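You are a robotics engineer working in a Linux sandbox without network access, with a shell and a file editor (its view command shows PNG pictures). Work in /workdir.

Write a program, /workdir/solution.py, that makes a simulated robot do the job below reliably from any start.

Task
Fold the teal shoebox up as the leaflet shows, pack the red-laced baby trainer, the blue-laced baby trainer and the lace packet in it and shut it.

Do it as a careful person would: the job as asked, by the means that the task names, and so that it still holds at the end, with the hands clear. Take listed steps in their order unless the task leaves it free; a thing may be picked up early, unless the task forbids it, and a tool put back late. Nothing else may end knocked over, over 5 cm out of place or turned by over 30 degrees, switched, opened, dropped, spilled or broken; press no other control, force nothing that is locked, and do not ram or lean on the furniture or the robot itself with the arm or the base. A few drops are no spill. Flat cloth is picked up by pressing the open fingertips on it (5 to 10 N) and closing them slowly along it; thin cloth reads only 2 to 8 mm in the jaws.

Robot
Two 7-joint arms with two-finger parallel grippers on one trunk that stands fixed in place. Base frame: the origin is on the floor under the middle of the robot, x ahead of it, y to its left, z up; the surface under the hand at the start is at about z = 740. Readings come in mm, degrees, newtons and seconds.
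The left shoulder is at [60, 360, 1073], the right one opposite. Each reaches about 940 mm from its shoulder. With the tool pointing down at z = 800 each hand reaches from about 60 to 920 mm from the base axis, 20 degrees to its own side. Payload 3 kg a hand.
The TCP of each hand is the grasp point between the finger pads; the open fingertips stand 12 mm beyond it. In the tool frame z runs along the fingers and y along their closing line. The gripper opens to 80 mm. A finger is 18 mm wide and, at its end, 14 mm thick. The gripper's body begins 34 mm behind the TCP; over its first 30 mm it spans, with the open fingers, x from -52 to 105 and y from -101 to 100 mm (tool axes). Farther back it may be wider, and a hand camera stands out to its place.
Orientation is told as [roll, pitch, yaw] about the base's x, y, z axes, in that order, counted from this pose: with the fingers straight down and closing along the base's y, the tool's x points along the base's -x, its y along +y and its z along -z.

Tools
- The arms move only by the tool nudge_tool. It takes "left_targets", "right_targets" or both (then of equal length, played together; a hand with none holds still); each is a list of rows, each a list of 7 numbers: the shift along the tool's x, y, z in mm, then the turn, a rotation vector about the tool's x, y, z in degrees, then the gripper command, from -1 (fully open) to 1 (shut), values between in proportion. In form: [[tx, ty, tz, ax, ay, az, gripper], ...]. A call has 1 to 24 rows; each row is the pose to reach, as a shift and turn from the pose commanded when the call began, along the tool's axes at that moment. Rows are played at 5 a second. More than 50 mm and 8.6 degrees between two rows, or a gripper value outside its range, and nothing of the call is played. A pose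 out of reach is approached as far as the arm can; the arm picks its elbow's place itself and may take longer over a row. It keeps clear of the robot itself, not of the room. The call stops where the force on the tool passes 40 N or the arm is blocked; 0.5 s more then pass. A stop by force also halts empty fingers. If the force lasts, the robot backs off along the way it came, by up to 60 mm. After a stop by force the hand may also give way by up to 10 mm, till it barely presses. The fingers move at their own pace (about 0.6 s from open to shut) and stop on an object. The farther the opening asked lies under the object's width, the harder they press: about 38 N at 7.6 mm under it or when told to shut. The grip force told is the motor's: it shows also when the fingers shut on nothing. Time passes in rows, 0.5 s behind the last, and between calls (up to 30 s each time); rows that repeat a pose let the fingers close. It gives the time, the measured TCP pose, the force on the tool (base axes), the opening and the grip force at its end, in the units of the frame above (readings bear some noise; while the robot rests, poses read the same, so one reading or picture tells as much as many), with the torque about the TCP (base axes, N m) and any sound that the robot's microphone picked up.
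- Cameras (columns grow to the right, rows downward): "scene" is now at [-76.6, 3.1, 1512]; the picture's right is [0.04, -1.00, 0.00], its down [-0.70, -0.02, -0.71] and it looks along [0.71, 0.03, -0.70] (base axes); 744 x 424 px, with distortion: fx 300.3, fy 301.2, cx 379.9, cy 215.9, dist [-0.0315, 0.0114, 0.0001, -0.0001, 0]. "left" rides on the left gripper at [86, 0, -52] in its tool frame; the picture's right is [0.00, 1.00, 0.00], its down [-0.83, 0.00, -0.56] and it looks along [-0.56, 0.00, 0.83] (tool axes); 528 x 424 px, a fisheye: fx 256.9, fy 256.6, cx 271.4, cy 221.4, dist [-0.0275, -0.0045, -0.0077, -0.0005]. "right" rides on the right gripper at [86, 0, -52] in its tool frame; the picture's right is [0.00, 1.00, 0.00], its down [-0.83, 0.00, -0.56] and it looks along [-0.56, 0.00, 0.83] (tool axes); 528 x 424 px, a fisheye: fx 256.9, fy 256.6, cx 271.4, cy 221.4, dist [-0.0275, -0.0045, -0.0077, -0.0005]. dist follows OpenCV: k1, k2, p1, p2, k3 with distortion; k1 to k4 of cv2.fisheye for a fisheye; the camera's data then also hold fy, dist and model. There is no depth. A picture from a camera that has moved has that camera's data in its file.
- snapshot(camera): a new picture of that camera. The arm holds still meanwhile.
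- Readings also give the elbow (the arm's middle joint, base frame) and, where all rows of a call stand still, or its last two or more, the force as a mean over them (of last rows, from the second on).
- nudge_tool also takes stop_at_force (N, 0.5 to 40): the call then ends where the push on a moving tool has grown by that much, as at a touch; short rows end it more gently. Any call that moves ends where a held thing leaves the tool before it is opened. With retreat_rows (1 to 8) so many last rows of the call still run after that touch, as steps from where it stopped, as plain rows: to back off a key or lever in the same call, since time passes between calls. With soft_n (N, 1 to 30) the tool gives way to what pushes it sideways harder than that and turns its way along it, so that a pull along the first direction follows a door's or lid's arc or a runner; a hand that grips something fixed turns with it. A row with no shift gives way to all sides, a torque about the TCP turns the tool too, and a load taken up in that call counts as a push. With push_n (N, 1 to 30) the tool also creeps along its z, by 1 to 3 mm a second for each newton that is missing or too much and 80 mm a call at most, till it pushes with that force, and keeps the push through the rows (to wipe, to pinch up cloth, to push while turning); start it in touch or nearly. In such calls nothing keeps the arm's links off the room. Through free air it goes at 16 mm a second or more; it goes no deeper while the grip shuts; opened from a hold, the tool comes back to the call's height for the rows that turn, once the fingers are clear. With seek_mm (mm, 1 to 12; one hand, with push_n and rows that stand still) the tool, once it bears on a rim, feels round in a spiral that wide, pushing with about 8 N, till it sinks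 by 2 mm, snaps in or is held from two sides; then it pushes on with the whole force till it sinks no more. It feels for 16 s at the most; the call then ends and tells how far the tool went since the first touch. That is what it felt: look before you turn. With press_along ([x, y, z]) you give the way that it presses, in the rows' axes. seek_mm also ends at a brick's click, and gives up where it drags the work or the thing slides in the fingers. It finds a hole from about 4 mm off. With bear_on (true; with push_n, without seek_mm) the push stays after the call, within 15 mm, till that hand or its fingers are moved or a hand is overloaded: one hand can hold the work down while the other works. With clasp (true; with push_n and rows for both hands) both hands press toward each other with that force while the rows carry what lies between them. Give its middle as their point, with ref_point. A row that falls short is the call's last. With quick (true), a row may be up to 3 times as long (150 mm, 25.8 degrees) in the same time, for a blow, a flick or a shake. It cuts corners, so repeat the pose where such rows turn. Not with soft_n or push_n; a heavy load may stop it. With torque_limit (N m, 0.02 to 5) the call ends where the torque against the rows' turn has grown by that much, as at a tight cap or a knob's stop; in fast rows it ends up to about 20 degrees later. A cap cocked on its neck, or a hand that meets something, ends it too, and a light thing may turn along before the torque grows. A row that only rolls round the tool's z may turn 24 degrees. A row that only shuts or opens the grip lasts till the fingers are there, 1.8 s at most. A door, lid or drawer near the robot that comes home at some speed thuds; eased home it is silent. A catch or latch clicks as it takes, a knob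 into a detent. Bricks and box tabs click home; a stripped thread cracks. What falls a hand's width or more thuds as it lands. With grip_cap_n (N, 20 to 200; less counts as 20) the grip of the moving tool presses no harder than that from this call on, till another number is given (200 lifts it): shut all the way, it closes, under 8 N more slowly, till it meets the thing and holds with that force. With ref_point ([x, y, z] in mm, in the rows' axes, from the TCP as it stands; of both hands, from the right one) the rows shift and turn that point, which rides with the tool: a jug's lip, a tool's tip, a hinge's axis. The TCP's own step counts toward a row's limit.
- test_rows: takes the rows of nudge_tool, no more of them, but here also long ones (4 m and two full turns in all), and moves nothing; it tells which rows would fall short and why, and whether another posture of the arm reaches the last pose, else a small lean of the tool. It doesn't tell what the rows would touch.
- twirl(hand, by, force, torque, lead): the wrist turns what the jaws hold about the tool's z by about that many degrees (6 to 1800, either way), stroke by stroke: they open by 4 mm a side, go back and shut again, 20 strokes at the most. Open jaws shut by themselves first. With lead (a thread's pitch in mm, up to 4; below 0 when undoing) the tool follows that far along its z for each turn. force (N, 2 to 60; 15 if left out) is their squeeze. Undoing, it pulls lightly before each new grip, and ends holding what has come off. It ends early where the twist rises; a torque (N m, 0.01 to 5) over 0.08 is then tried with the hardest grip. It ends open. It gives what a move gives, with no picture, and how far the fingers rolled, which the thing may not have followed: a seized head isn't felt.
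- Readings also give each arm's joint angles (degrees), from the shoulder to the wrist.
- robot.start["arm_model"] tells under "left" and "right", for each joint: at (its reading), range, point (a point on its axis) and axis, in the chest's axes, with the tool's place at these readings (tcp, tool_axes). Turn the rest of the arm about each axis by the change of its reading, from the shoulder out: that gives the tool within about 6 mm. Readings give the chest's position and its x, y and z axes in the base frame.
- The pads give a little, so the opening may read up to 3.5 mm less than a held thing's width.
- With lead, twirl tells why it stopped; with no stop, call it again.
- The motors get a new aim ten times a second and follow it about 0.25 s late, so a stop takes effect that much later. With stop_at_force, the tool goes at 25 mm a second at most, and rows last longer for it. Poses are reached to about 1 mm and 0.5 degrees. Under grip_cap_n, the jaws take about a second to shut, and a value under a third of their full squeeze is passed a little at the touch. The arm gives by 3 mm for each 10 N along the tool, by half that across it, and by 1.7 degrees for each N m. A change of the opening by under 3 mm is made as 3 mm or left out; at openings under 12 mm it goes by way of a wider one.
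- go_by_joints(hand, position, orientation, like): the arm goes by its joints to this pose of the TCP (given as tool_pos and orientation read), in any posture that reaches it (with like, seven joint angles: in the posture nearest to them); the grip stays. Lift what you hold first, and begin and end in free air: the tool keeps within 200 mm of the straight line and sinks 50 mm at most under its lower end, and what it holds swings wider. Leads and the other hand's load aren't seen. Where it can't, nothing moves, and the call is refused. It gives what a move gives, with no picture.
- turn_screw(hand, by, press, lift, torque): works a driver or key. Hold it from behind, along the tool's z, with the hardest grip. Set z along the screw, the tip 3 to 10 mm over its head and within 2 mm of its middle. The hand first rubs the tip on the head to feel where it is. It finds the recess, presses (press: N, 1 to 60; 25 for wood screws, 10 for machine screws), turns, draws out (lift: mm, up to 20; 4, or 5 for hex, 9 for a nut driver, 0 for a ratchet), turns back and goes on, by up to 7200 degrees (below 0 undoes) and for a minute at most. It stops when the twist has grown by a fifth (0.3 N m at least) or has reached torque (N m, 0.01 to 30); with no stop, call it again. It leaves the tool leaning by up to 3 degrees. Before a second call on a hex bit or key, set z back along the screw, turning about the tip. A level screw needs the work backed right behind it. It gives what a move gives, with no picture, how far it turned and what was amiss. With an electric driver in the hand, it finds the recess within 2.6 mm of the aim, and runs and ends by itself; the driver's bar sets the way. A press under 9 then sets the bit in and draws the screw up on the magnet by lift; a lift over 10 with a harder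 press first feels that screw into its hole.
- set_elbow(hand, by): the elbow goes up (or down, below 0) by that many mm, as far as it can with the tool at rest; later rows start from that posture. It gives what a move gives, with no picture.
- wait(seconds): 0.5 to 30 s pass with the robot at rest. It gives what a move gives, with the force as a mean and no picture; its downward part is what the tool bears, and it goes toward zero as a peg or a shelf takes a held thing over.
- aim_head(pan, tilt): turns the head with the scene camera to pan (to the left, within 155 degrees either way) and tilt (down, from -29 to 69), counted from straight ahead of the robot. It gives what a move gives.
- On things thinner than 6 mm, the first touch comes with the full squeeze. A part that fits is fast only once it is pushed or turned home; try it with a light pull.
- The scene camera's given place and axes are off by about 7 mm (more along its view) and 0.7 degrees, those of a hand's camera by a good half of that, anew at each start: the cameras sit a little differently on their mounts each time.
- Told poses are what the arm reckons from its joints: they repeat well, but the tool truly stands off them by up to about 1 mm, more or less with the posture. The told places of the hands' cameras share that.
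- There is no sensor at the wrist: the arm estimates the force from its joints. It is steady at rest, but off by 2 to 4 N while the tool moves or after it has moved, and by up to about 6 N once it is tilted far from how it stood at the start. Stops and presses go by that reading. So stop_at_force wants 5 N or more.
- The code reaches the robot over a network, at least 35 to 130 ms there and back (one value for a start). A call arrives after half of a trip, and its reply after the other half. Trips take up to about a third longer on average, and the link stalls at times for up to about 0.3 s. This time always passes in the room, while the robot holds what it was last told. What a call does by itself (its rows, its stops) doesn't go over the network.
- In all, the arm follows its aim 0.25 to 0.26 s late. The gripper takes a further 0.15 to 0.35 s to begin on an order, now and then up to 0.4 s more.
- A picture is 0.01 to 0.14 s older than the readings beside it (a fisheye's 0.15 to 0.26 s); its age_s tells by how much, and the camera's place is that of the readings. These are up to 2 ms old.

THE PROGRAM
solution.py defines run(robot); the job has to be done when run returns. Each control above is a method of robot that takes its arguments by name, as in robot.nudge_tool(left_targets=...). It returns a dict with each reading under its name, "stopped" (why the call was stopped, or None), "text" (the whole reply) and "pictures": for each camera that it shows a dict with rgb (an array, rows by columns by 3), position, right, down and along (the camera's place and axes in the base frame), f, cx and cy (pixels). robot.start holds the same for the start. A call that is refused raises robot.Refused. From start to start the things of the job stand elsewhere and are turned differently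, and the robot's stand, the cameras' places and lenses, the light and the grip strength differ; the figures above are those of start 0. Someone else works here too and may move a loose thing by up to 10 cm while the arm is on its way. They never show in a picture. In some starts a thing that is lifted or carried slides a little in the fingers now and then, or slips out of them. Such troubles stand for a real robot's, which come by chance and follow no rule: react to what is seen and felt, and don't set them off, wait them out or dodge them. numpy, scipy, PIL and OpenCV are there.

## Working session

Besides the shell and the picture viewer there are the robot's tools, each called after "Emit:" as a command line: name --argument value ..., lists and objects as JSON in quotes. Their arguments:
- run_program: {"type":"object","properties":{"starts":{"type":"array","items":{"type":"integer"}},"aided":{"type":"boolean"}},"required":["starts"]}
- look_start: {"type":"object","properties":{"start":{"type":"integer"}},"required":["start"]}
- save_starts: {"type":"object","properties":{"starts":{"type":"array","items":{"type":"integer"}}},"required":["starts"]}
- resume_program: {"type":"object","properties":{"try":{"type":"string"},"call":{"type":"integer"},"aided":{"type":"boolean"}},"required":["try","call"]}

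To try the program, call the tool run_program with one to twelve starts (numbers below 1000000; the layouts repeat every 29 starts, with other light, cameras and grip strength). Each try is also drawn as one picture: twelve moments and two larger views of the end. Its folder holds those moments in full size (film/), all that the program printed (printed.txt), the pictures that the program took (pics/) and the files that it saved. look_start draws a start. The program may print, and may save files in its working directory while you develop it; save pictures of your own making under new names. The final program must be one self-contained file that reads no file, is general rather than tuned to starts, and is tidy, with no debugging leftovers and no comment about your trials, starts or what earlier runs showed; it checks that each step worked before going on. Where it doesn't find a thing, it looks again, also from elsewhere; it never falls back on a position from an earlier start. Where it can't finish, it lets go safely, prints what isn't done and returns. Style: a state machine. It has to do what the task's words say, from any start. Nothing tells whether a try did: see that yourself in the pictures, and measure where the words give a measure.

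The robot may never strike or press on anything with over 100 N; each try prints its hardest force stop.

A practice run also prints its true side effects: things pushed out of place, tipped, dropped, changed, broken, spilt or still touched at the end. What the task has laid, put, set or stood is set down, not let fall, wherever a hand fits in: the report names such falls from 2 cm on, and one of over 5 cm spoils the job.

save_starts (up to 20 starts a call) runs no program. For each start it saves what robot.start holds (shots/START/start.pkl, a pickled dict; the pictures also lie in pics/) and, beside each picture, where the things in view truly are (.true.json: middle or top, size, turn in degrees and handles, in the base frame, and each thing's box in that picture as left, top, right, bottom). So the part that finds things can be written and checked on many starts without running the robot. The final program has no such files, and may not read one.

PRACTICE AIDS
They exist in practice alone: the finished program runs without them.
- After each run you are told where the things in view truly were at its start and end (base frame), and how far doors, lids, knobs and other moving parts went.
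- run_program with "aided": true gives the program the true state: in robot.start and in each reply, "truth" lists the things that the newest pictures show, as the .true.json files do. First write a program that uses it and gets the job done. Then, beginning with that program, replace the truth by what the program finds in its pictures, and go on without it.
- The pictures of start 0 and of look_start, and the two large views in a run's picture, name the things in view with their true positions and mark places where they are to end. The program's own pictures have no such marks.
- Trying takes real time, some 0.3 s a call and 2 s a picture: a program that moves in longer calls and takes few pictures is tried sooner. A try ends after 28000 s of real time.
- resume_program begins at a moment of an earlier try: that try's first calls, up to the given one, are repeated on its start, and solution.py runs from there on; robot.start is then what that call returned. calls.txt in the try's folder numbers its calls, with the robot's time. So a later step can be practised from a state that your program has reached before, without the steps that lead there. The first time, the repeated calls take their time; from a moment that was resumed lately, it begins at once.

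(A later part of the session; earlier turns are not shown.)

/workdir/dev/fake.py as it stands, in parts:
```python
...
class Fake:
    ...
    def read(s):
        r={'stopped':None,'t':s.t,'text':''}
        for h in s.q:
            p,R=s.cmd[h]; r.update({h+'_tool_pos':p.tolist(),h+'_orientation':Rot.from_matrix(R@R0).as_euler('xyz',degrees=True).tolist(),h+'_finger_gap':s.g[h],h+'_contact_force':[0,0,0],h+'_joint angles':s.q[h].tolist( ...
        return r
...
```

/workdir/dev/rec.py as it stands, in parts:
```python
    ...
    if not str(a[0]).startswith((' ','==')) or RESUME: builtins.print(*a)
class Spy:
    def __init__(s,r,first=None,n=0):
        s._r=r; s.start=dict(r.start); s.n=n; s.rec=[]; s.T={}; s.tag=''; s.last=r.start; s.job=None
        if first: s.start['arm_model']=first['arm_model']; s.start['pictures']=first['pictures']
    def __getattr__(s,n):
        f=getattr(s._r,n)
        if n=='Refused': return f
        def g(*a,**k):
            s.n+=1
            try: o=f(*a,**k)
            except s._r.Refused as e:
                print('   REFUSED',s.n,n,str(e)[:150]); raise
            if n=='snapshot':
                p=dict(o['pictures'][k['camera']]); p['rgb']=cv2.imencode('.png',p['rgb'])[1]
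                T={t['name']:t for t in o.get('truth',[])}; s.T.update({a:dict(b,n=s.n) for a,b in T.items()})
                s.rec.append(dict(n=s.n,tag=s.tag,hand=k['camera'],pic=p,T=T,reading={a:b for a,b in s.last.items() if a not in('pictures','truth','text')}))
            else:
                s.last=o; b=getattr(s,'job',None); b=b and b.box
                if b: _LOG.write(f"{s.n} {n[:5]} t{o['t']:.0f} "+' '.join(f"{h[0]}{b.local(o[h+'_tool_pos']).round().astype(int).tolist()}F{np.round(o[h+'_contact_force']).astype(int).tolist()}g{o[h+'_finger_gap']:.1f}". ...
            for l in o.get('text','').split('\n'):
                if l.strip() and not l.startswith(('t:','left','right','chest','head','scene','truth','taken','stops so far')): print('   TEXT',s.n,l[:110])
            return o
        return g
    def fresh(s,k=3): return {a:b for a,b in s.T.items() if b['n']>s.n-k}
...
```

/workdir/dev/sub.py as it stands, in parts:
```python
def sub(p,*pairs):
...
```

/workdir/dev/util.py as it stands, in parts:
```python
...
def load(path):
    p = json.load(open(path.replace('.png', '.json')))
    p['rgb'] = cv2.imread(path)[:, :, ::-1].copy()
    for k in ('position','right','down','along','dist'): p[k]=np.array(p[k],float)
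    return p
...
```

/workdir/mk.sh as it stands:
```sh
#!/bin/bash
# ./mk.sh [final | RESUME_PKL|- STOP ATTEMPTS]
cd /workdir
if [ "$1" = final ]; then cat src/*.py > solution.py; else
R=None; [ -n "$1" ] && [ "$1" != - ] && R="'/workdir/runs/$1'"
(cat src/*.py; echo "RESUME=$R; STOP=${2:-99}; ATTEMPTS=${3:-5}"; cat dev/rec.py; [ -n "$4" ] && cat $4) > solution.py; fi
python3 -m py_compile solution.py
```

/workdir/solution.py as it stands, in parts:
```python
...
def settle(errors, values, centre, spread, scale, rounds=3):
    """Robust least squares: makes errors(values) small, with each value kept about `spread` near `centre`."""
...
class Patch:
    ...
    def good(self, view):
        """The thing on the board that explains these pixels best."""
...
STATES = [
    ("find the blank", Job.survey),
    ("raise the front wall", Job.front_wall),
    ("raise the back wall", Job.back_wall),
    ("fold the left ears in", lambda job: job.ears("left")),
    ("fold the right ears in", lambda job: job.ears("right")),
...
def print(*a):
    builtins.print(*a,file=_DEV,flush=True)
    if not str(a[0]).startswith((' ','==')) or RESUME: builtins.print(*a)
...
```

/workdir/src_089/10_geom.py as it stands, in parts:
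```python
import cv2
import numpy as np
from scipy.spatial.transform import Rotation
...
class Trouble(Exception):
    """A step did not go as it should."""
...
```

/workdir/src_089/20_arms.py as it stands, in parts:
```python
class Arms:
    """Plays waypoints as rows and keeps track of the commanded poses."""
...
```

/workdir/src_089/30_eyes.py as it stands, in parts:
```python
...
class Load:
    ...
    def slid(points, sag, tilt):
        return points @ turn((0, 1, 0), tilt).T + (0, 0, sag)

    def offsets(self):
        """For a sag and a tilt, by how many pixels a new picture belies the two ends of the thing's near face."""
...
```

Emit:
resume_program --try "089_start60" --call 412 --aided true

```text
start 60: the program ran to its end; ended at 772 s after 51 calls; force stops 0; side effects: none; picture: runs/093_start60/film.png
truly, at the start (base frame, mm): teal shoebox middle [637.0, -75.0, 747.0], turned 47.0 degrees; red-laced baby trainer middle [750.0, 226.0, 766.0], turned -160.0 degrees; teal shoebox inside top [634.0, -72.0, 748.0], turned 47.0 degrees; blue-laced baby trainer middle [749.0, -272.0, 766.0], turned 107.0 degrees; lace packet middle [470.0, -310.0, 755.0], turned 5.0 degrees; teal shoebox right lid wing middle [582.0, 113.0, 747.0], turned to 0.0 degrees (shut 90.0, open 0.0); teal shoebox tuck flap middle [457.0, 96.0, 747.0], turned to 0.0 degrees (shut 90.0, open 0.0); teal shoebox lid middle [515.0, 41.0, 747.0], turned to 0.0 degrees (shut 90.0, open 0.0); teal shoebox back wall middle [576.0, -17.0, 747.0], turned to -0.0 degrees (shut 90.0, open 0.0); teal shoebox right back ear middle [651.0, 60.0, 747.0], turned to 0.0 degrees (shut 90.0, open 0.0); packing kit board middle [613.0, 3.0, 743.0], turned -90.0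 degrees; teal shoebox left lid wing middle [446.0, -30.0, 747.0], turned to 0.0 degrees (shut 90.0, open 0.0); teal shoebox left back ear middle [503.0, -96.0, 747.0], turned to 0.0 degrees (shut 90.0, open 0.0); teal shoebox right outer wall middle [716.0, 8.0, 747.0], turned to 0.0 degrees (shut 90.0, open 0.0); teal shoebox left inner wall middle [516.0, -202.0, 747.0], turned to -0.0 degrees (shut 90.0, open 0.0); teal shoebox right wall top middle [737.0, 30.0, 747.0], turned to -0.0 degrees (shut 90.0, open 0.0)
truly, at the end (base frame, mm): teal shoebox left wall top middle [514.0, 43.0, 804.0], turned to 88.6 degrees (shut 90.0, open 0.0); teal shoebox right wall top middle [525.0, -124.0, 804.0], turned to 87.5 degrees (shut 90.0, open 0.0); teal shoebox right lid wing middle [524.0, -118.0, 781.0], turned to 90.8 degrees (shut 90.0, open 0.0); teal shoebox left lid wing middle [514.0, 34.0, 781.0], turned to 98.0 degrees (shut 90.0, open 0.0); teal shoebox left outer wall middle [514.0, 45.0, 776.0], turned to 89.5 degrees (shut 90.0, open 0.0); teal shoebox right outer wall middle [525.0, -127.0, 776.0], turned to 89.6 degrees (shut 90.0, open 0.0); teal shoebox left inner wall middle [514.0, 40.0, 776.0], turned to 90.7 degrees (shut 90.0, open 0.0); teal shoebox right inner wall middle [525.0, -122.0, 776.0], turned to 92.3 degrees (shut 90.0, open 0.0); teal shoebox lid middle [520.0, -41.0, 802.0], turned to 91.4 degrees (shut 90.0, open 0.0); teal shoebox front wall middle [463.0, -45.0, 775.0], turned to 89.4 degrees (shut 90.0, open 0.0); teal shoebox back wall middle [575.0, -37.0, 776.0], turned to 90.8 degrees (shut 90.0, open 0.0); packing kit board middle [614.0, 3.0, 743.0], turned -90.0 degrees
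truly, parts that move: teal shoebox right lid wing turns from 90 (shut) to 0 (open) degrees: 0 at the start, 0 to 92.8 on the way, 90.8 at the end; teal shoebox tuck flap turns from 90 (shut) to 0 (open) degrees: 0 at the start, 0 to 111.5 on the way, 88.2 at the end; teal shoebox lid turns from 90 (shut) to 0 (open) degrees: 0 at the start, 0 to 91.5 on the way, 91.4 at the end; teal shoebox back wall turns from 90 (shut) to 0 (open) degrees: -0 at the start, -0 to 91.2 on the way, 90.8 at the end; teal shoebox right back ear turns from 90 (shut) to 0 (open) degrees: 0 at the start, 0 to 0 on the way, 0 at the end; teal shoebox left lid wing turns from 90 (shut) to 0 (open) degrees: 0 at the start, 0 to 105.3 on the way, 98 at the end; teal shoebox left back ear turns from 90 (shut) to 0 (open) degrees: 0 at the start, 0 to 0 on the way, 0 at the end; teal shoebox right outer wall turns from 90 (shut) to 0 (open) degrees: 0 at the start, 0 to 89.6 on the way, 89.6 at the end
>> 414 ([1.0, -1.0], 0, 0) Lwing=103.2 lid=35.2 tuck=66.2 |l[-210,-33,181]F[2,-7,3]g27.3 |r[135,-16,265]F[0,-1,1]g79.6 clicks 0
>> 415 ([1.0, -1.0], 0, 0) Lwing=103.2 lid=35.2 tuck=66.1 |l[-90,-33,69]F[3,-6,10]g27.3 |r[135,-16,265]F[0,-1,1]g79.6 clicks 0
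>> 417 ([1.0, -1.0], 0, 0) Lwing=103.2 lid=35.2 tuck=66.1 |l[-90,-33,69]F[3,-6,12]g27.3 |r[10,-6,263]F[-2,-1,1]g79.6 clicks 0
>> 418 ([0.0, 2.0], 1, 0) Lwing=103.1 lid=43.4 tuck=108.2 |l[-90,-33,69]F[3,-6,11]g27.3 |r[9,-16,123]F[1,-1,1]g40.5 clicks 0
>> 419 ([0.0, 2.0], 1, 0) Lwing=103.1 lid=58.1 tuck=111.5 |l[-90,-33,69]F[4,-7,11]g27.3 |r[9,-29,102]F[-1,0,4]g40.3 clicks 0
>> 420 ([-1.0, 2.0], 1, 0) Lwing=104.8 lid=64.8 tuck=111.3 |l[-91,-33,70]F[3,-6,10]g27.5 |r[9,-34,91]F[-2,-2,4]g40.5 clicks 0
>> 421 ([-1.0, 4.0], 1, 0) Lwing=103.3 lid=64.4 tuck=109.4 |l[-211,-33,211]F[2,-6,1]g27.3 |r[9,-34,91]F[0,0,2]g40.5 clicks 0
>> 422 ([1.0, 5.0], 0, 0) Lwing=98.3 lid=88.1 tuck=91.5 |l[-210,-33,211]F[3,-6,2]g27.3 |r[9,-37,72]F[-1,-1,5]g40.0 clicks 0
>> 423 ([1.0, 5.0], 0, 0) Lwing=98.2 lid=89.6 tuck=90.0 |l[-210,-33,211]F[3,-6,2]g27.3 |r[9,-37,70]F[-1,-1,4]g40.0 clicks 0
>> 424 ([1.0, 5.0], 0, 0) Lwing=98.1 lid=91.1 tuck=88.5 |l[-210,-33,211]F[3,-6,2]g27.3 |r[9,-37,69]F[1,-1,4]g40.0 clicks 0
>> 425 ([1.0, 5.0], 0, 0) Lwing=98.0 lid=91.2 tuck=88.3 |l[-210,-33,211]F[3,-6,2]g27.3 |r[9,-37,68]F[0,-1,7]g39.8 clicks 0
>> 426 ([1.0, 5.0], 0, 0) Lwing=98.0 lid=91.5 tuck=88.0 |l[-210,-33,211]F[3,-6,2]g27.3 |r[9,-36,68]F[0,-2,10]g39.8 clicks 0
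>> 427 ([1.0, 4.0], 0, 0) Lwing=98.0 lid=91.4 tuck=88.2 |l[-210,-33,211]F[3,-7,1]g27.3 |r[239,-39,199]F[-1,-1,2]g80.1 clicks 0
>> 429 ([1.0, 4.0], 0, 0) Lwing=98.0 lid=91.4 tuck=88.2 |l[-140,8,265]F[1,0,0]g80.1 |r[239,-39,199]F[-1,-2,1]g80.1 clicks 0
>> 431 ([1.0, 4.0], 0, 0) Lwing=98.0 lid=91.4 tuck=88.2 |l[-140,9,265]F[0,1,0]g80.1 |r[141,-9,264]F[-1,-1,2]g80.1 clicks 0
  box 433 [521. -40.] -86.2 ('err', [1.7, 1.4], -0.2) m0.029 lid=88/91 back=92/91 Lwing=100/98 Rwing=92/91
```

```bash
cd /workdir; ./mk.sh final; python3 - <<'E'
import ast,re,collections
s=open('solution.py').read(); t=ast.parse(s)
names=collections.Counter(re.findall(r'[A-Za-z_]\w*',s))
for n in ast.walk(t):
    if isinstance(n,(ast.FunctionDef,ast.ClassDef)) and names[n.name]<2: print('unused',n.name)
    if isinstance(n,ast.Assign):
        for x in ast.walk(n):
            if isinstance(x,ast.Name) and isinstance(x.ctx,ast.Store) and names[x.id]<2: print('unused var',x.id)
            if isinstance(x,ast.Attribute) and isinstance(x.ctx,ast.Store) and names[x.attr]<2: print('unused attr',x.attr)
print(max(map(len,s.split('\n'))), len(s.split('\n')))
E
grep -n "\.wait\|def wait\|blend\|self.sag\|self.tilt" solution.py; python3 -m pyflakes solution.py 2>&1 | head
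python3 - <<'E'
import pickle,glob,numpy as np
for d in sorted(glob.glob('/workdir/runs/08[349]_start*')):
    try: R=pickle.load(open(d+'/rec.pkl','rb'))
    except Exception as e: continue
    out=[]
    for name in ('red-laced baby trainer','blue-laced baby trainer','lace packet'):
        last=None
        for r in R:
            t=r['T'].get(name)
            if not t: continue
            c=np.array(t['centre'])
            if last is not None and np.linalg.norm(c-last[0])>12 and c[2]<767.5 and last[0][2]<767.5 and not r['tag'].startswith(('fold the w','shut','make room')):
                out.append(f"{name[:4]} n{last[1]}-{r['n']} {r['tag'][:12]} {np.linalg.norm(c-last[0]):.0f}")
            last=(c,r['n'])
    print(d[-11:],out)
E
```

```text
unused run
unused __call__
130 1587
136:def blend(first, second, share):
309:    def wait(self, seconds=0.5):
310:        self.reading = self.robot.wait(seconds=seconds)
795:        self.sag, self.tilt = settle(lambda values: offsets(values) - self.bias, np.zeros(2), np.zeros(2),
797:        if abs(self.sag) > 4 or abs(self.tilt) > 8:
799:        return self.slid(self.hull, self.sag, self.tilt) @ DOWN.T
880:            return box.touch(point, blend(hook, push, (angle - 50) / 40), normal)
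python3.13: No module named pyflakes
083_start37 []
083_start38 ['red- n289-298 pack the red 111']
083_start40 []
083_start42 []
083_start43 []
083_start45 []
083_start47 []
084_start48 []
084_start50 ['blue n308-321 roll and loc 357']
084_start52 ['red- n300-311 pack the red 178', 'blue n360-369 pack the blu 35', 'lace n386-390 pack the blu 40']
084_start53 []
084_start54 []
084_start56 ['lace n369-371 pack the lac 82']
084_start57 []
089_start50 []
089_start59 []
089_start60 []
089_start61 []
089_start63 []
089_start64 []
```

```bash
cd /workdir; cat > /tmp/p.py <<'E'
exec(open('dev/sub.py').read())
sub('src/20_arms.py',('''
    def wait(self, seconds=0.5):
        self.reading = self.robot.wait(seconds=seconds)
''',''))
sub('src/30_eyes.py',(('        self.sag, self.tilt = settle','        return self.slid(self.hull, self.sag'),'''        sag, tilt = settle(lambda values: offsets(values) - self.bias, np.zeros(2), np.zeros(2), np.array([6.0, 10]), 2.0, 8)
        if abs(sag) > 4 or abs(tilt) > 8:
            raise Trouble(f"the {self.good.name} has shifted in the fingers")
'''),('self.slid(self.hull, self.sag, self.tilt)','self.slid(self.hull, sag, tilt)'))
sub('src/10_geom.py',('import cv2\n','''"""Folds the teal shoebox from its flat blank, packs two baby trainers and a lace packet in it and shuts it.

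A state machine (STATES, at the end) runs the steps. Each one works on the box as the hand cameras last saw it and checks its
own work; a step that fails is tried again after the hands have let go and looked anew. Lengths are in mm, angles in degrees.
"""
import cv2
'''))
sub('dev/rec.py',('class Spy:','''def _wait(self, seconds=0.5): self.reading = self.robot.wait(seconds=seconds)
Arms.wait=_wait
class Spy:'''))
E
python3 /tmp/p.py; ./mk.sh final; sed -n 1,12p solution.py; grep -n -B3 -A3 "^ATTEMPTS" solution.py; grep -n -B4 "^BROWN" solution.py
```

```text
"""Folds the teal shoebox from its flat blank, packs two baby trainers and a lace packet in it and shuts it.

A state machine (STATES, at the end) runs the steps. Each one works on the box as the hand cameras last saw it and checks its
own work; a step that fails is tried again after the hands have let go and looked anew. Lengths are in mm, angles in degrees.
"""
import cv2
import numpy as np
from scipy.spatial.transform import Rotation

HANDS = ("left", "right")
OTHER = {"left": "right", "right": "left"}
UP = np.array([0.0, 0.0, 1.0])
1559-    ("fold the wings in", Job.wings),
1560-    ("shut the lid", Job.lid),
1561-]
1562:ATTEMPTS = 7
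1563-
1564-
1565-def run(robot):
311-    def shift(self, hand, offset, step=8.0, gap=None):
312-        return Way(self.aim[hand][0] + np.asarray(offset, float), None, gap, step)
313-
314-
315:BROWN = np.array([140.0, 103.0, 80.0])
```

Emit:
run_program --starts '[1015,1016,1018,1019,1021,1022,1024,1025,1027,1028]'

```text
start 1015: the program ran to its end; ended at 794 s after 448 calls; force stops 0; side effects: none; picture: runs/094_start1015/film.png
truly, at the start (base frame, mm): teal shoebox middle [587.0, 45.0, 747.0], turned -89.0 degrees; red-laced baby trainer middle [775.0, 321.0, 766.0], turned -49.0 degrees; teal shoebox inside top [591.0, 45.0, 748.0], turned -89.0 degrees; blue-laced baby trainer middle [774.0, -246.0, 766.0], turned 23.0 degrees; lace packet middle [658.0, -275.0, 755.0], turned 89.0 degrees; teal shoebox left inner wall middle [585.0, 221.0, 747.0], turned to -0.0 degrees (shut 90.0, open 0.0); teal shoebox left wall top middle [585.0, 191.0, 747.0], turned to -0.0 degrees (shut 90.0, open 0.0); teal shoebox left outer wall middle [586.0, 160.0, 747.0], turned to 0.0 degrees (shut 90.0, open 0.0); teal shoebox left front ear middle [503.0, 152.0, 747.0], turned to -0.0 degrees (shut 90.0, open 0.0); teal shoebox left back ear middle [669.0, 155.0, 747.0], turned to 0.0 degrees (shut 90.0, open 0.0); teal shoebox front wall middle [503.0, 44.0, 747.0], turned to 0.0 degrees (shut 90.0, open 0.0); teal shoebox right inner wall middle [590.0, -130.0, 747.0], turned to -0.0 degrees (shut 90.0, open 0.0); teal shoebox left lid wing middle [755.0, 147.0, 747.0], turned to 0.0 degrees (shut 90.0, open 0.0); packing kit board middle [662.0, 47.0, 743.0], turned -89.0 degrees; teal shoebox back wall middle [672.0, 47.0, 747.0],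 turned to -0.0 degrees (shut 90.0, open 0.0); teal shoebox right wall top middle [590.0, -100.0, 747.0], turned to -0.0 degrees (shut 90.0, open 0.0)
truly, at the end (base frame, mm): teal shoebox left wall top middle [549.0, 80.0, 804.0], turned to 88.4 degrees (shut 90.0, open 0.0); teal shoebox right wall top middle [563.0, -87.0, 804.0], turned to 87.9 degrees (shut 90.0, open 0.0); teal shoebox right lid wing middle [561.0, -81.0, 781.0], turned to 90.7 degrees (shut 90.0, open 0.0); teal shoebox left lid wing middle [549.0, 69.0, 781.0], turned to 101.5 degrees (shut 90.0, open 0.0); teal shoebox left outer wall middle [549.0, 82.0, 776.0], turned to 89.6 degrees (shut 90.0, open 0.0); teal shoebox right outer wall middle [563.0, -90.0, 776.0], turned to 89.5 degrees (shut 90.0, open 0.0); teal shoebox left inner wall middle [549.0, 77.0, 776.0], turned to 91.9 degrees (shut 90.0, open 0.0); teal shoebox right inner wall middle [562.0, -85.0, 776.0], turned to 91.3 degrees (shut 90.0, open 0.0); teal shoebox lid middle [556.0, -4.0, 802.0], turned to 91.3 degrees (shut 90.0, open 0.0); teal shoebox back wall middle [611.0, 1.0, 776.0], turned to 90.9 degrees (shut 90.0, open 0.0); teal shoebox front wall middle [500.0, -9.0, 775.0], turned to 89.4 degrees (shut 90.0, open 0.0); teal shoebox tuck flap middle [502.0, -8.0, 774.0], turned to 88.2 degrees (shut 90.0, open 0.0); packing kit board middle [663.0, 47.0, 743.0], turned -89.0 degrees
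truly, parts that move: teal shoebox left inner wall turns from 90 (shut) to 0 (open) degrees: -0 at the start, -0 to 105.1 on the way, 91.9 at the end; teal shoebox left wall top turns from 90 (shut) to 0 (open) degrees: -0 at the start, -0.1 to 103.7 on the way, 88.4 at the end; teal shoebox left outer wall turns from 90 (shut) to 0 (open) degrees: 0 at the start, -2 to 90.5 on the way, 89.6 at the end; teal shoebox left front ear turns from 90 (shut) to 0 (open) degrees: -0 at the start, -0 to 172 on the way, 89.5 at the end; teal shoebox left back ear turns from 90 (shut) to 0 (open) degrees: 0 at the start, -31.7 to 164.1 on the way, 89.5 at the end; teal shoebox front wall turns from 90 (shut) to 0 (open) degrees: 0 at the start, 0 to 125 on the way, 89.4 at the end; teal shoebox right inner wall turns from 90 (shut) to 0 (open) degrees: -0 at the start, -0 to 104.6 on the way, 91.3 at the end; teal shoebox left lid wing turns from 90 (shut) to 0 (open) degrees: 0 at the start, 0 to 172 on the way, 101.5 at the end
The box is folded, packed and shut.

start 1016: the program ran to its end; ended at 783 s after 439 calls; force stops 0; side effects: none; picture: runs/094_start1016/film.png
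truly, at the start (base frame, mm): teal shoebox middle [559.0, 24.0, 747.0], turned -116.0 degrees; red-laced baby trainer middle [659.0, 279.0, 766.0], turned -90.0 degrees; teal shoebox inside top [562.0, 22.0, 748.0], turned -116.0 degrees; blue-laced baby trainer middle [701.0, -269.0, 766.0], turned -38.0 degrees; lace packet middle [560.0, -399.0, 755.0], turned 98.0 degrees; teal shoebox right lid wing middle [667.0, -140.0, 747.0], turned to 0.0 degrees (shut 90.0, open 0.0); teal shoebox right back ear middle [585.0, -109.0, 747.0], turned to 0.0 degrees (shut 90.0, open 0.0); teal shoebox right inner wall middle [481.0, -133.0, 747.0], turned to -0.0 degrees (shut 90.0, open 0.0); teal shoebox left front ear middle [532.0, 158.0, 747.0], turned to -0.0 degrees (shut 90.0, open 0.0); teal shoebox left inner wall middle [636.0, 182.0, 747.0], turned to -0.0 degrees (shut 90.0, open 0.0); teal shoebox right wall top middle [494.0, -106.0, 747.0], turned to -0.0 degrees (shut 90.0, open 0.0); teal shoebox left wall top middle [623.0, 154.0, 747.0], turned to -0.0 degrees (shut 90.0, open 0.0); teal shoebox left outer wall middle [609.0, 127.0, 747.0], turned to 0.0 degrees (shut 90.0, open 0.0); teal shoebox right outer wall middle [508.0, -78.0, 747.0], turned to 0.0 degrees (shut 90.0, open 0.0); teal shoebox lid middle [709.0, -50.0, 747.0], turned to 0.0 degrees (shut 90.0, open 0.0); teal shoebox tuck flap middle [781.0, -86.0, 747.0], turned to 0.0 degrees (shut 90.0, open 0.0)
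truly, at the end (base frame, mm): teal shoebox right wall top middle [519.0, -125.0, 804.0], turned to 87.9 degrees (shut 90.0, open 0.0); teal shoebox left wall top middle [505.0, 42.0, 804.0], turned to 88.1 degrees (shut 90.0, open 0.0); teal shoebox right lid wing middle [518.0, -118.0, 781.0], turned to 90.2 degrees (shut 90.0, open 0.0); teal shoebox left lid wing middle [505.0, 33.0, 781.0], turned to 97.8 degrees (shut 90.0, open 0.0); teal shoebox right outer wall middle [519.0, -127.0, 776.0], turned to 89.6 degrees (shut 90.0, open 0.0); teal shoebox right inner wall middle [519.0, -122.0, 776.0], turned to 92.0 degrees (shut 90.0, open 0.0); teal shoebox left outer wall middle [505.0, 45.0, 776.0], turned to 89.5 degrees (shut 90.0, open 0.0); teal shoebox left inner wall middle [506.0, 40.0, 776.0], turned to 91.4 degrees (shut 90.0, open 0.0); teal shoebox lid middle [512.0, -41.0, 802.0], turned to 91.2 degrees (shut 90.0, open 0.0); teal shoebox front wall middle [456.0, -46.0, 775.0], turned to 89.4 degrees (shut 90.0, open 0.0); packing kit board middle [613.0, -20.0, 743.0], turned -90.0 degrees
truly, parts that move: teal shoebox right lid wing turns from 90 (shut) to 0 (open) degrees: 0 at the start, 0 to 172 on the way, 90.2 at the end; teal shoebox right back ear turns from 90 (shut) to 0 (open) degrees: 0 at the start, -29.9 to 164.6 on the way, 89.5 at the end; teal shoebox right inner wall turns from 90 (shut) to 0 (open) degrees: -0 at the start, -0 to 96.2 on the way, 92 at the end; teal shoebox left front ear turns from 90 (shut) to 0 (open) degrees: -0 at the start, -0 to 172 on the way, 89.5 at the end; teal shoebox left inner wall turns from 90 (shut) to 0 (open) degrees: -0 at the start, -0 to 106.3 on the way, 91.4 at the end; teal shoebox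 right wall top turns from 90 (shut) to 0 (open) degrees: -0 at the start, -0.2 to 98.4 on the way, 87.9 at the end; teal shoebox left wall top turns from 90 (shut) to 0 (open) degrees: -0 at the start, -0.1 to 103.1 on the way, 88.1 at the end; teal shoebox left outer wall turns from 90 (shut) to 0 (open) degrees: 0 at the start, -2 to 90.5 on the way, 89.5 at the end
The box is folded, packed and shut.

start 1018: the program ran to its end; ended at 709 s after 411 calls; force stops 0; side effects: none; picture: runs/094_start1018/film.png
truly, at the start (base frame, mm): teal shoebox middle [680.0, -37.0, 747.0], turned 41.0 degrees; red-laced baby trainer middle [777.0, 185.0, 766.0], turned -89.0 degrees; teal shoebox inside top [677.0, -34.0, 748.0], turned 41.0 degrees; blue-laced baby trainer middle [790.0, -277.0, 766.0], turned -108.0 degrees; lace packet middle [542.0, -349.0, 755.0], turned 110.0 degrees; teal shoebox tuck flap middle [518.0, 151.0, 747.0], turned to 0.0 degrees (shut 90.0, open 0.0); teal shoebox lid middle [571.0, 90.0, 747.0], turned to 0.0 degrees (shut 90.0, open 0.0); teal shoebox left lid wing middle [494.0, 27.0, 747.0], turned to 0.0 degrees (shut 90.0, open 0.0); teal shoebox back wall middle [625.0, 27.0, 747.0], turned to -0.0 degrees (shut 90.0, open 0.0); teal shoebox left back ear middle [544.0, -45.0, 747.0], turned to 0.0 degrees (shut 90.0, open 0.0); teal shoebox right lid wing middle [645.0, 156.0, 747.0], turned to 0.0 degrees (shut 90.0, open 0.0); packing kit board middle [664.0, 4.0, 743.0], turned -90.0 degrees; teal shoebox right back ear middle [708.0, 96.0, 747.0], turned to 0.0 degrees (shut 90.0, open 0.0); teal shoebox left outer wall middle [593.0, -112.0, 747.0], turned to 0.0 degrees (shut 90.0, open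 0.0); teal shoebox left wall top middle [570.0, -132.0, 747.0], turned to -0.0 degrees (shut 90.0, open 0.0); teal shoebox left inner wall middle [546.0, -152.0, 747.0], turned to -0.0 degrees (shut 90.0, open 0.0)
truly, at the end (base frame, mm): teal shoebox right wall top middle [567.0, -131.0, 804.0], turned to 87.8 degrees (shut 90.0, open 0.0); teal shoebox left wall top middle [547.0, 36.0, 804.0], turned to 88.7 degrees (shut 90.0, open 0.0); teal shoebox right lid wing middle [565.0, -123.0, 781.0], turned to 93.1 degrees (shut 90.0, open 0.0); teal shoebox left lid wing middle [547.0, 26.0, 781.0], turned to 99.8 degrees (shut 90.0, open 0.0); teal shoebox right outer wall middle [567.0, -133.0, 776.0], turned to 89.5 degrees (shut 90.0, open 0.0); teal shoebox left outer wall middle [546.0, 38.0, 776.0], turned to 89.5 degrees (shut 90.0, open 0.0); teal shoebox right inner wall middle [566.0, -128.0, 776.0], turned to 91.4 degrees (shut 90.0, open 0.0); teal shoebox left inner wall middle [547.0, 33.0, 776.0], turned to 91.0 degrees (shut 90.0, open 0.0); teal shoebox lid middle [557.0, -48.0, 802.0], turned to 91.3 degrees (shut 90.0, open 0.0); teal shoebox front wall middle [501.0, -54.0, 775.0], turned to 89.4 degrees (shut 90.0, open 0.0); teal shoebox back wall middle [612.0, -41.0, 776.0], turned to 90.8 degrees (shut 90.0, open 0.0); packing kit board middle [665.0, 4.0, 743.0], turned -90.0 degrees
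truly, parts that move: teal shoebox tuck flap turns from 90 (shut) to 0 (open) degrees: 0 at the start, -0.3 to 114 on the way, 88 at the end; teal shoebox lid turns from 90 (shut) to 0 (open) degrees: 0 at the start, -2.6 to 91.5 on the way, 91.3 at the end; teal shoebox left lid wing turns from 90 (shut) to 0 (open) degrees: 0 at the start, 0 to 172 on the way, 99.8 at the end; teal shoebox back wall turns from 90 (shut) to 0 (open) degrees: -0 at the start, -0.1 to 155.6 on the way, 90.8 at the end; teal shoebox left back ear turns from 90 (shut) to 0 (open) degrees: 0 at the start, -34.2 to 163.8 on the way, 89.5 at the end; teal shoebox right lid wing turns from 90 (shut) to 0 (open) degrees: 0 at the start, 0 to 172 on the way, 93.1 at the end; teal shoebox right back ear turns from 90 (shut) to 0 (open) degrees: 0 at the start, -34.3 to 163.2 on the way, 89.5 at the end; teal shoebox left outer wall turns from 90 (shut) to 0 (open) degrees: 0 at the start, -3.2 to 90.4 on the way, 89.5 at the end
The box is folded, packed and shut.

start 1019: the program ran to its end; ended at 764 s after 446 calls; force stops 0; side effects: none; picture: runs/094_start1019/film.png
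truly, at the start (base frame, mm): teal shoebox middle [531.0, 37.0, 747.0], turned -90.0 degrees; red-laced baby trainer middle [706.0, 297.0, 766.0], turned 153.0 degrees; teal shoebox inside top [535.0, 37.0, 748.0], turned -90.0 degrees; blue-laced baby trainer middle [674.0, -168.0, 766.0], turned 63.0 degrees; lace packet middle [442.0, -220.0, 755.0], turned 2.0 degrees; teal shoebox left inner wall middle [531.0, 213.0, 747.0], turned to -0.0 degrees (shut 90.0, open 0.0); teal shoebox left back ear middle [614.0, 145.0, 747.0], turned to 0.0 degrees (shut 90.0, open 0.0); teal shoebox left wall top middle [531.0, 182.0, 747.0], turned to -0.0 degrees (shut 90.0, open 0.0); teal shoebox left lid wing middle [701.0, 136.0, 747.0], turned to 0.0 degrees (shut 90.0, open 0.0); teal shoebox left outer wall middle [531.0, 152.0, 747.0], turned to 0.0 degrees (shut 90.0, open 0.0); teal shoebox right inner wall middle [530.0, -138.0, 747.0], turned to -0.0 degrees (shut 90.0, open 0.0); teal shoebox right wall top middle [530.0, -108.0, 747.0], turned to -0.0 degrees (shut 90.0, open 0.0); teal shoebox right outer wall middle [530.0, -77.0, 747.0], turned to 0.0 degrees (shut 90.0, open 0.0); teal shoebox right back ear middle [613.0, -71.0, 747.0], turned to 0.0 degrees (shut 90.0, open 0.0); teal shoebox left front ear middle [448.0, 145.0, 747.0], turned to -0.0 degrees (shut 90.0, open 0.0); teal shoebox right front ear middle [448.0, -71.0, 747.0], turned to -0.0 degrees (shut 90.0, open 0.0)
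truly, at the end (base frame, mm): teal shoebox middle [466.0, 34.0, 747.0], turned -90.0 degrees; red-laced baby trainer middle [468.0, 68.0, 768.0], turned -90.0 degrees; teal shoebox inside top [470.0, 34.0, 748.0], turned -90.0 degrees; blue-laced baby trainer middle [460.0, -230.0, 779.0], turned -90.0 degrees; lace packet middle [436.0, -194.0, 755.0], turned -11.0 degrees; teal shoebox left lid wing middle [521.0, 133.0, 861.0], turned to 0.0 degrees (shut 90.0, open 0.0); teal shoebox tuck flap middle [513.0, 34.0, 938.0], turned to 9.7 degrees (shut 90.0, open 0.0); teal shoebox left wall top middle [466.0, 118.0, 804.0], turned to 87.9 degrees (shut 90.0, open 0.0); teal shoebox right lid wing middle [519.0, -65.0, 861.0], turned to 1.3 degrees (shut 90.0, open 0.0); teal shoebox left back ear middle [498.0, 118.0, 774.0], turned to 89.5 degrees (shut 90.0, open 0.0); teal shoebox lid middle [520.0, 34.0, 859.0], turned to 2.9 degrees (shut 90.0, open 0.0); teal shoebox left outer wall middle [466.0, 120.0, 776.0], turned to 89.6 degrees (shut 90.0, open 0.0); teal shoebox left inner wall middle [466.0, 116.0, 776.0], turned to 92.5 degrees (shut 90.0, open 0.0); teal shoebox right wall top middle [465.0, -49.0, 804.0], turned to 88.0 degrees (shut 90.0, open 0.0); teal shoebox right outer wall middle [465.0, -52.0, 776.0], turned to 89.5 degrees (shut 90.0, open 0.0); teal shoebox right front ear middle [434.0, -49.0, 774.0], turned to 89.5 degrees (shut 90.0, open 0.0)
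truly, parts that move: teal shoebox left inner wall turns from 90 (shut) to 0 (open) degrees: -0 at the start, -0 to 106 on the way, 92.5 at the end; teal shoebox left back ear turns from 90 (shut) to 0 (open) degrees: 0 at the start, -36.7 to 164 on the way, 89.5 at the end; teal shoebox left wall top turns from 90 (shut) to 0 (open) degrees: -0 at the start, -0.1 to 103.8 on the way, 87.9 at the end; teal shoebox left lid wing turns from 90 (shut) to 0 (open) degrees: 0 at the start, 0 to 0 on the way, 0 at the end; teal shoebox left outer wall turns from 90 (shut) to 0 (open) degrees: 0 at the start, -2 to 90.5 on the way, 89.6 at the end; teal shoebox right inner wall turns from 90 (shut) to 0 (open) degrees: -0 at the start, -0 to 100.4 on the way, 91.6 at the end; teal shoebox right wall top turns from 90 (shut) to 0 (open) degrees: -0 at the start, -0.1 to 103.4 on the way, 88 at the end; teal shoebox right outer wall turns from 90 (shut) to 0 (open) degrees: 0 at the start, -2.9 to 90.5 on the way, 89.5 at the end
Trying to pack the blue-laced trainer: the blue-laced trainer has shifted in the fingers.
Trying to pack the blue-laced trainer: the blue-laced trainer is no longer where it was.
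Trying to pack the blue-laced trainer: the blue-laced trainer is no longer where it was.
Trying to pack the blue-laced trainer: the blue-laced trainer is no longer where it was.
Trying to pack the blue-laced trainer: the blue-laced trainer is no longer where it was.
Trying to pack the blue-laced trainer: the blue-laced trainer is no longer where it was.
Trying to pack the blue-laced trainer: the blue-laced trainer is no longer where it was.
Not done: pack the blue-laced trainer; make room between the trainers; pack the lace packet; fold the wings in; shut the lid.

start 1021: the program ran to its end; ended at 796 s after 450 calls; force stops 0; side effects: none; picture: runs/094_start1021/film.png
truly, at the start (base frame, mm): teal shoebox middle [651.0, 25.0, 747.0], turned 150.0 degrees; red-laced baby trainer middle [772.0, 232.0, 766.0], turned 84.0 degrees; teal shoebox inside top [649.0, 21.0, 748.0], turned 150.0 degrees; blue-laced baby trainer middle [790.0, -247.0, 766.0], turned 127.0 degrees; lace packet middle [508.0, -299.0, 755.0], turned -1.0 degrees; teal shoebox right front ear middle [600.0, 151.0, 747.0], turned to -0.0 degrees (shut 90.0, open 0.0); teal shoebox front wall middle [694.0, 97.0, 747.0], turned to 0.0 degrees (shut 90.0, open 0.0); teal shoebox tuck flap middle [526.0, -190.0, 747.0], turned to 0.0 degrees (shut 90.0, open 0.0); teal shoebox right outer wall middle [553.0, 82.0, 747.0], turned to 0.0 degrees (shut 90.0, open 0.0); teal shoebox right wall top middle [526.0, 98.0, 747.0], turned to -0.0 degrees (shut 90.0, open 0.0); teal shoebox right inner wall middle [500.0, 113.0, 747.0], turned to -0.0 degrees (shut 90.0, open 0.0); packing kit board middle [659.0, 15.0, 743.0], turned -91.0 degrees; teal shoebox left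 front ear middle [786.0, 42.0, 747.0], turned to -0.0 degrees (shut 90.0, open 0.0); teal shoebox left lid wing middle [651.0, -172.0, 747.0], turned to 0.0 degrees (shut 90.0, open 0.0); teal shoebox lid middle [567.0, -120.0, 747.0], turned to 0.0 degrees (shut 90.0, open 0.0); teal shoebox right back ear middle [516.0, 8.0, 747.0], turned to 0.0 degrees (shut 90.0, open 0.0)
truly, at the end (base frame, mm): teal shoebox right wall top middle [557.0, -96.0, 804.0], turned to 88.6 degrees (shut 90.0, open 0.0); teal shoebox left wall top middle [544.0, 71.0, 804.0], turned to 88.3 degrees (shut 90.0, open 0.0); teal shoebox right lid wing middle [556.0, -89.0, 781.0], turned to 93.5 degrees (shut 90.0, open 0.0); teal shoebox left lid wing middle [544.0, 64.0, 781.0], turned to 91.5 degrees (shut 90.0, open 0.0); teal shoebox right outer wall middle [557.0, -99.0, 776.0], turned to 89.5 degrees (shut 90.0, open 0.0); teal shoebox right inner wall middle [557.0, -93.0, 776.0], turned to 90.6 degrees (shut 90.0, open 0.0); teal shoebox left outer wall middle [544.0, 73.0, 776.0], turned to 89.6 degrees (shut 90.0, open 0.0); teal shoebox left inner wall middle [544.0, 68.0, 776.0], turned to 91.9 degrees (shut 90.0, open 0.0); teal shoebox lid middle [551.0, -13.0, 802.0], turned to 91.5 degrees (shut 90.0, open 0.0); teal shoebox front wall middle [494.0, -17.0, 775.0], turned to 89.8 degrees (shut 90.0, open 0.0); packing kit board middle [660.0, 15.0, 743.0], turned -91.0 degrees
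truly, parts that move: teal shoebox right front ear turns from 90 (shut) to 0 (open) degrees: -0 at the start, -0 to 172 on the way, 89.5 at the end; teal shoebox front wall turns from 90 (shut) to 0 (open) degrees: 0 at the start, 0 to 125.6 on the way, 89.8 at the end; teal shoebox tuck flap turns from 90 (shut) to 0 (open) degrees: 0 at the start, 0 to 114.2 on the way, 88 at the end; teal shoebox right outer wall turns from 90 (shut) to 0 (open) degrees: 0 at the start, -2.1 to 90.6 on the way, 89.5 at the end; teal shoebox right wall top turns from 90 (shut) to 0 (open) degrees: -0 at the start, -0.1 to 100.5 on the way, 88.6 at the end; teal shoebox right inner wall turns from 90 (shut) to 0 (open) degrees: -0 at the start, -0 to 97.8 on the way, 90.6 at the end; teal shoebox left front ear turns from 90 (shut) to 0 (open) degrees: -0 at the start, -0 to 172 on the way, 89.5 at the end; teal shoebox left lid wing turns from 90 (shut) to 0 (open) degrees: 0 at the start, 0 to 172 on the way, 91.5 at the end
The box is folded, packed and shut.

start 1022: the program ran to its end; ended at 825 s after 474 calls; force stops 0; side effects: none; picture: runs/094_start1022/film.png
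truly, at the start (base frame, mm): teal shoebox middle [609.0, 37.0, 747.0], turned -176.0 degrees; red-laced baby trainer middle [754.0, 242.0, 766.0], turned 162.0 degrees; teal shoebox inside top [610.0, 33.0, 748.0], turned -176.0 degrees; blue-laced baby trainer middle [733.0, -292.0, 766.0], turned 109.0 degrees; lace packet middle [489.0, -244.0, 755.0], turned 35.0 degrees; teal shoebox tuck flap middle [629.0, -211.0, 747.0], turned to 0.0 degrees (shut 90.0, open 0.0); teal shoebox right lid wing middle [524.0, -140.0, 747.0], turned to 0.0 degrees (shut 90.0, open 0.0); teal shoebox lid middle [622.0, -131.0, 747.0], turned to 0.0 degrees (shut 90.0, open 0.0); teal shoebox front wall middle [603.0, 121.0, 747.0], turned to 0.0 degrees (shut 90.0, open 0.0); teal shoebox right front ear middle [495.0, 111.0, 747.0], turned to -0.0 degrees (shut 90.0, open 0.0); teal shoebox left lid wing middle [721.0, -125.0, 747.0], turned to 0.0 degrees (shut 90.0, open 0.0); teal shoebox left front ear middle [711.0, 128.0, 747.0], turned to -0.0 degrees (shut 90.0, open 0.0); teal shoebox right back ear middle [508.0, -54.0, 747.0], turned to 0.0 degrees (shut 90.0, open 0.0); teal shoebox back wall middle [616.0, -48.0, 747.0], turned to -0.0 degrees (shut 90.0, open 0.0); teal shoebox right outer wall middle [495.0, 28.0, 747.0], turned to 0.0 degrees (shut 90.0, open 0.0); teal shoebox right wall top middle [465.0, 25.0, 747.0], turned to -0.0 degrees (shut 90.0, open 0.0)
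truly, at the end (base frame, mm): teal shoebox left wall top middle [502.0, 111.0, 804.0], turned to 90.2 degrees (shut 90.0, open 0.0); teal shoebox right wall top middle [518.0, -56.0, 804.0], turned to 87.6 degrees (shut 90.0, open 0.0); teal shoebox left lid wing middle [502.0, 103.0, 782.0], turned to 94.6 degrees (shut 90.0, open 0.0); teal shoebox right lid wing middle [516.0, -49.0, 782.0], turned to 93.1 degrees (shut 90.0, open 0.0); teal shoebox left outer wall middle [502.0, 113.0, 776.0], turned to 89.5 degrees (shut 90.0, open 0.0); teal shoebox right outer wall middle [518.0, -58.0, 776.0], turned to 89.5 degrees (shut 90.0, open 0.0); teal shoebox left inner wall middle [502.0, 108.0, 776.0], turned to 89.7 degrees (shut 90.0, open 0.0); teal shoebox right inner wall middle [518.0, -53.0, 776.0], turned to 91.7 degrees (shut 90.0, open 0.0); teal shoebox lid middle [511.0, 27.0, 803.0], turned to 90.2 degrees (shut 90.0, open 0.0); teal shoebox front wall middle [454.0, 22.0, 775.0], turned to 89.5 degrees (shut 90.0, open 0.0); packing kit board middle [618.0, -28.0, 743.0], turned -90.0 degrees
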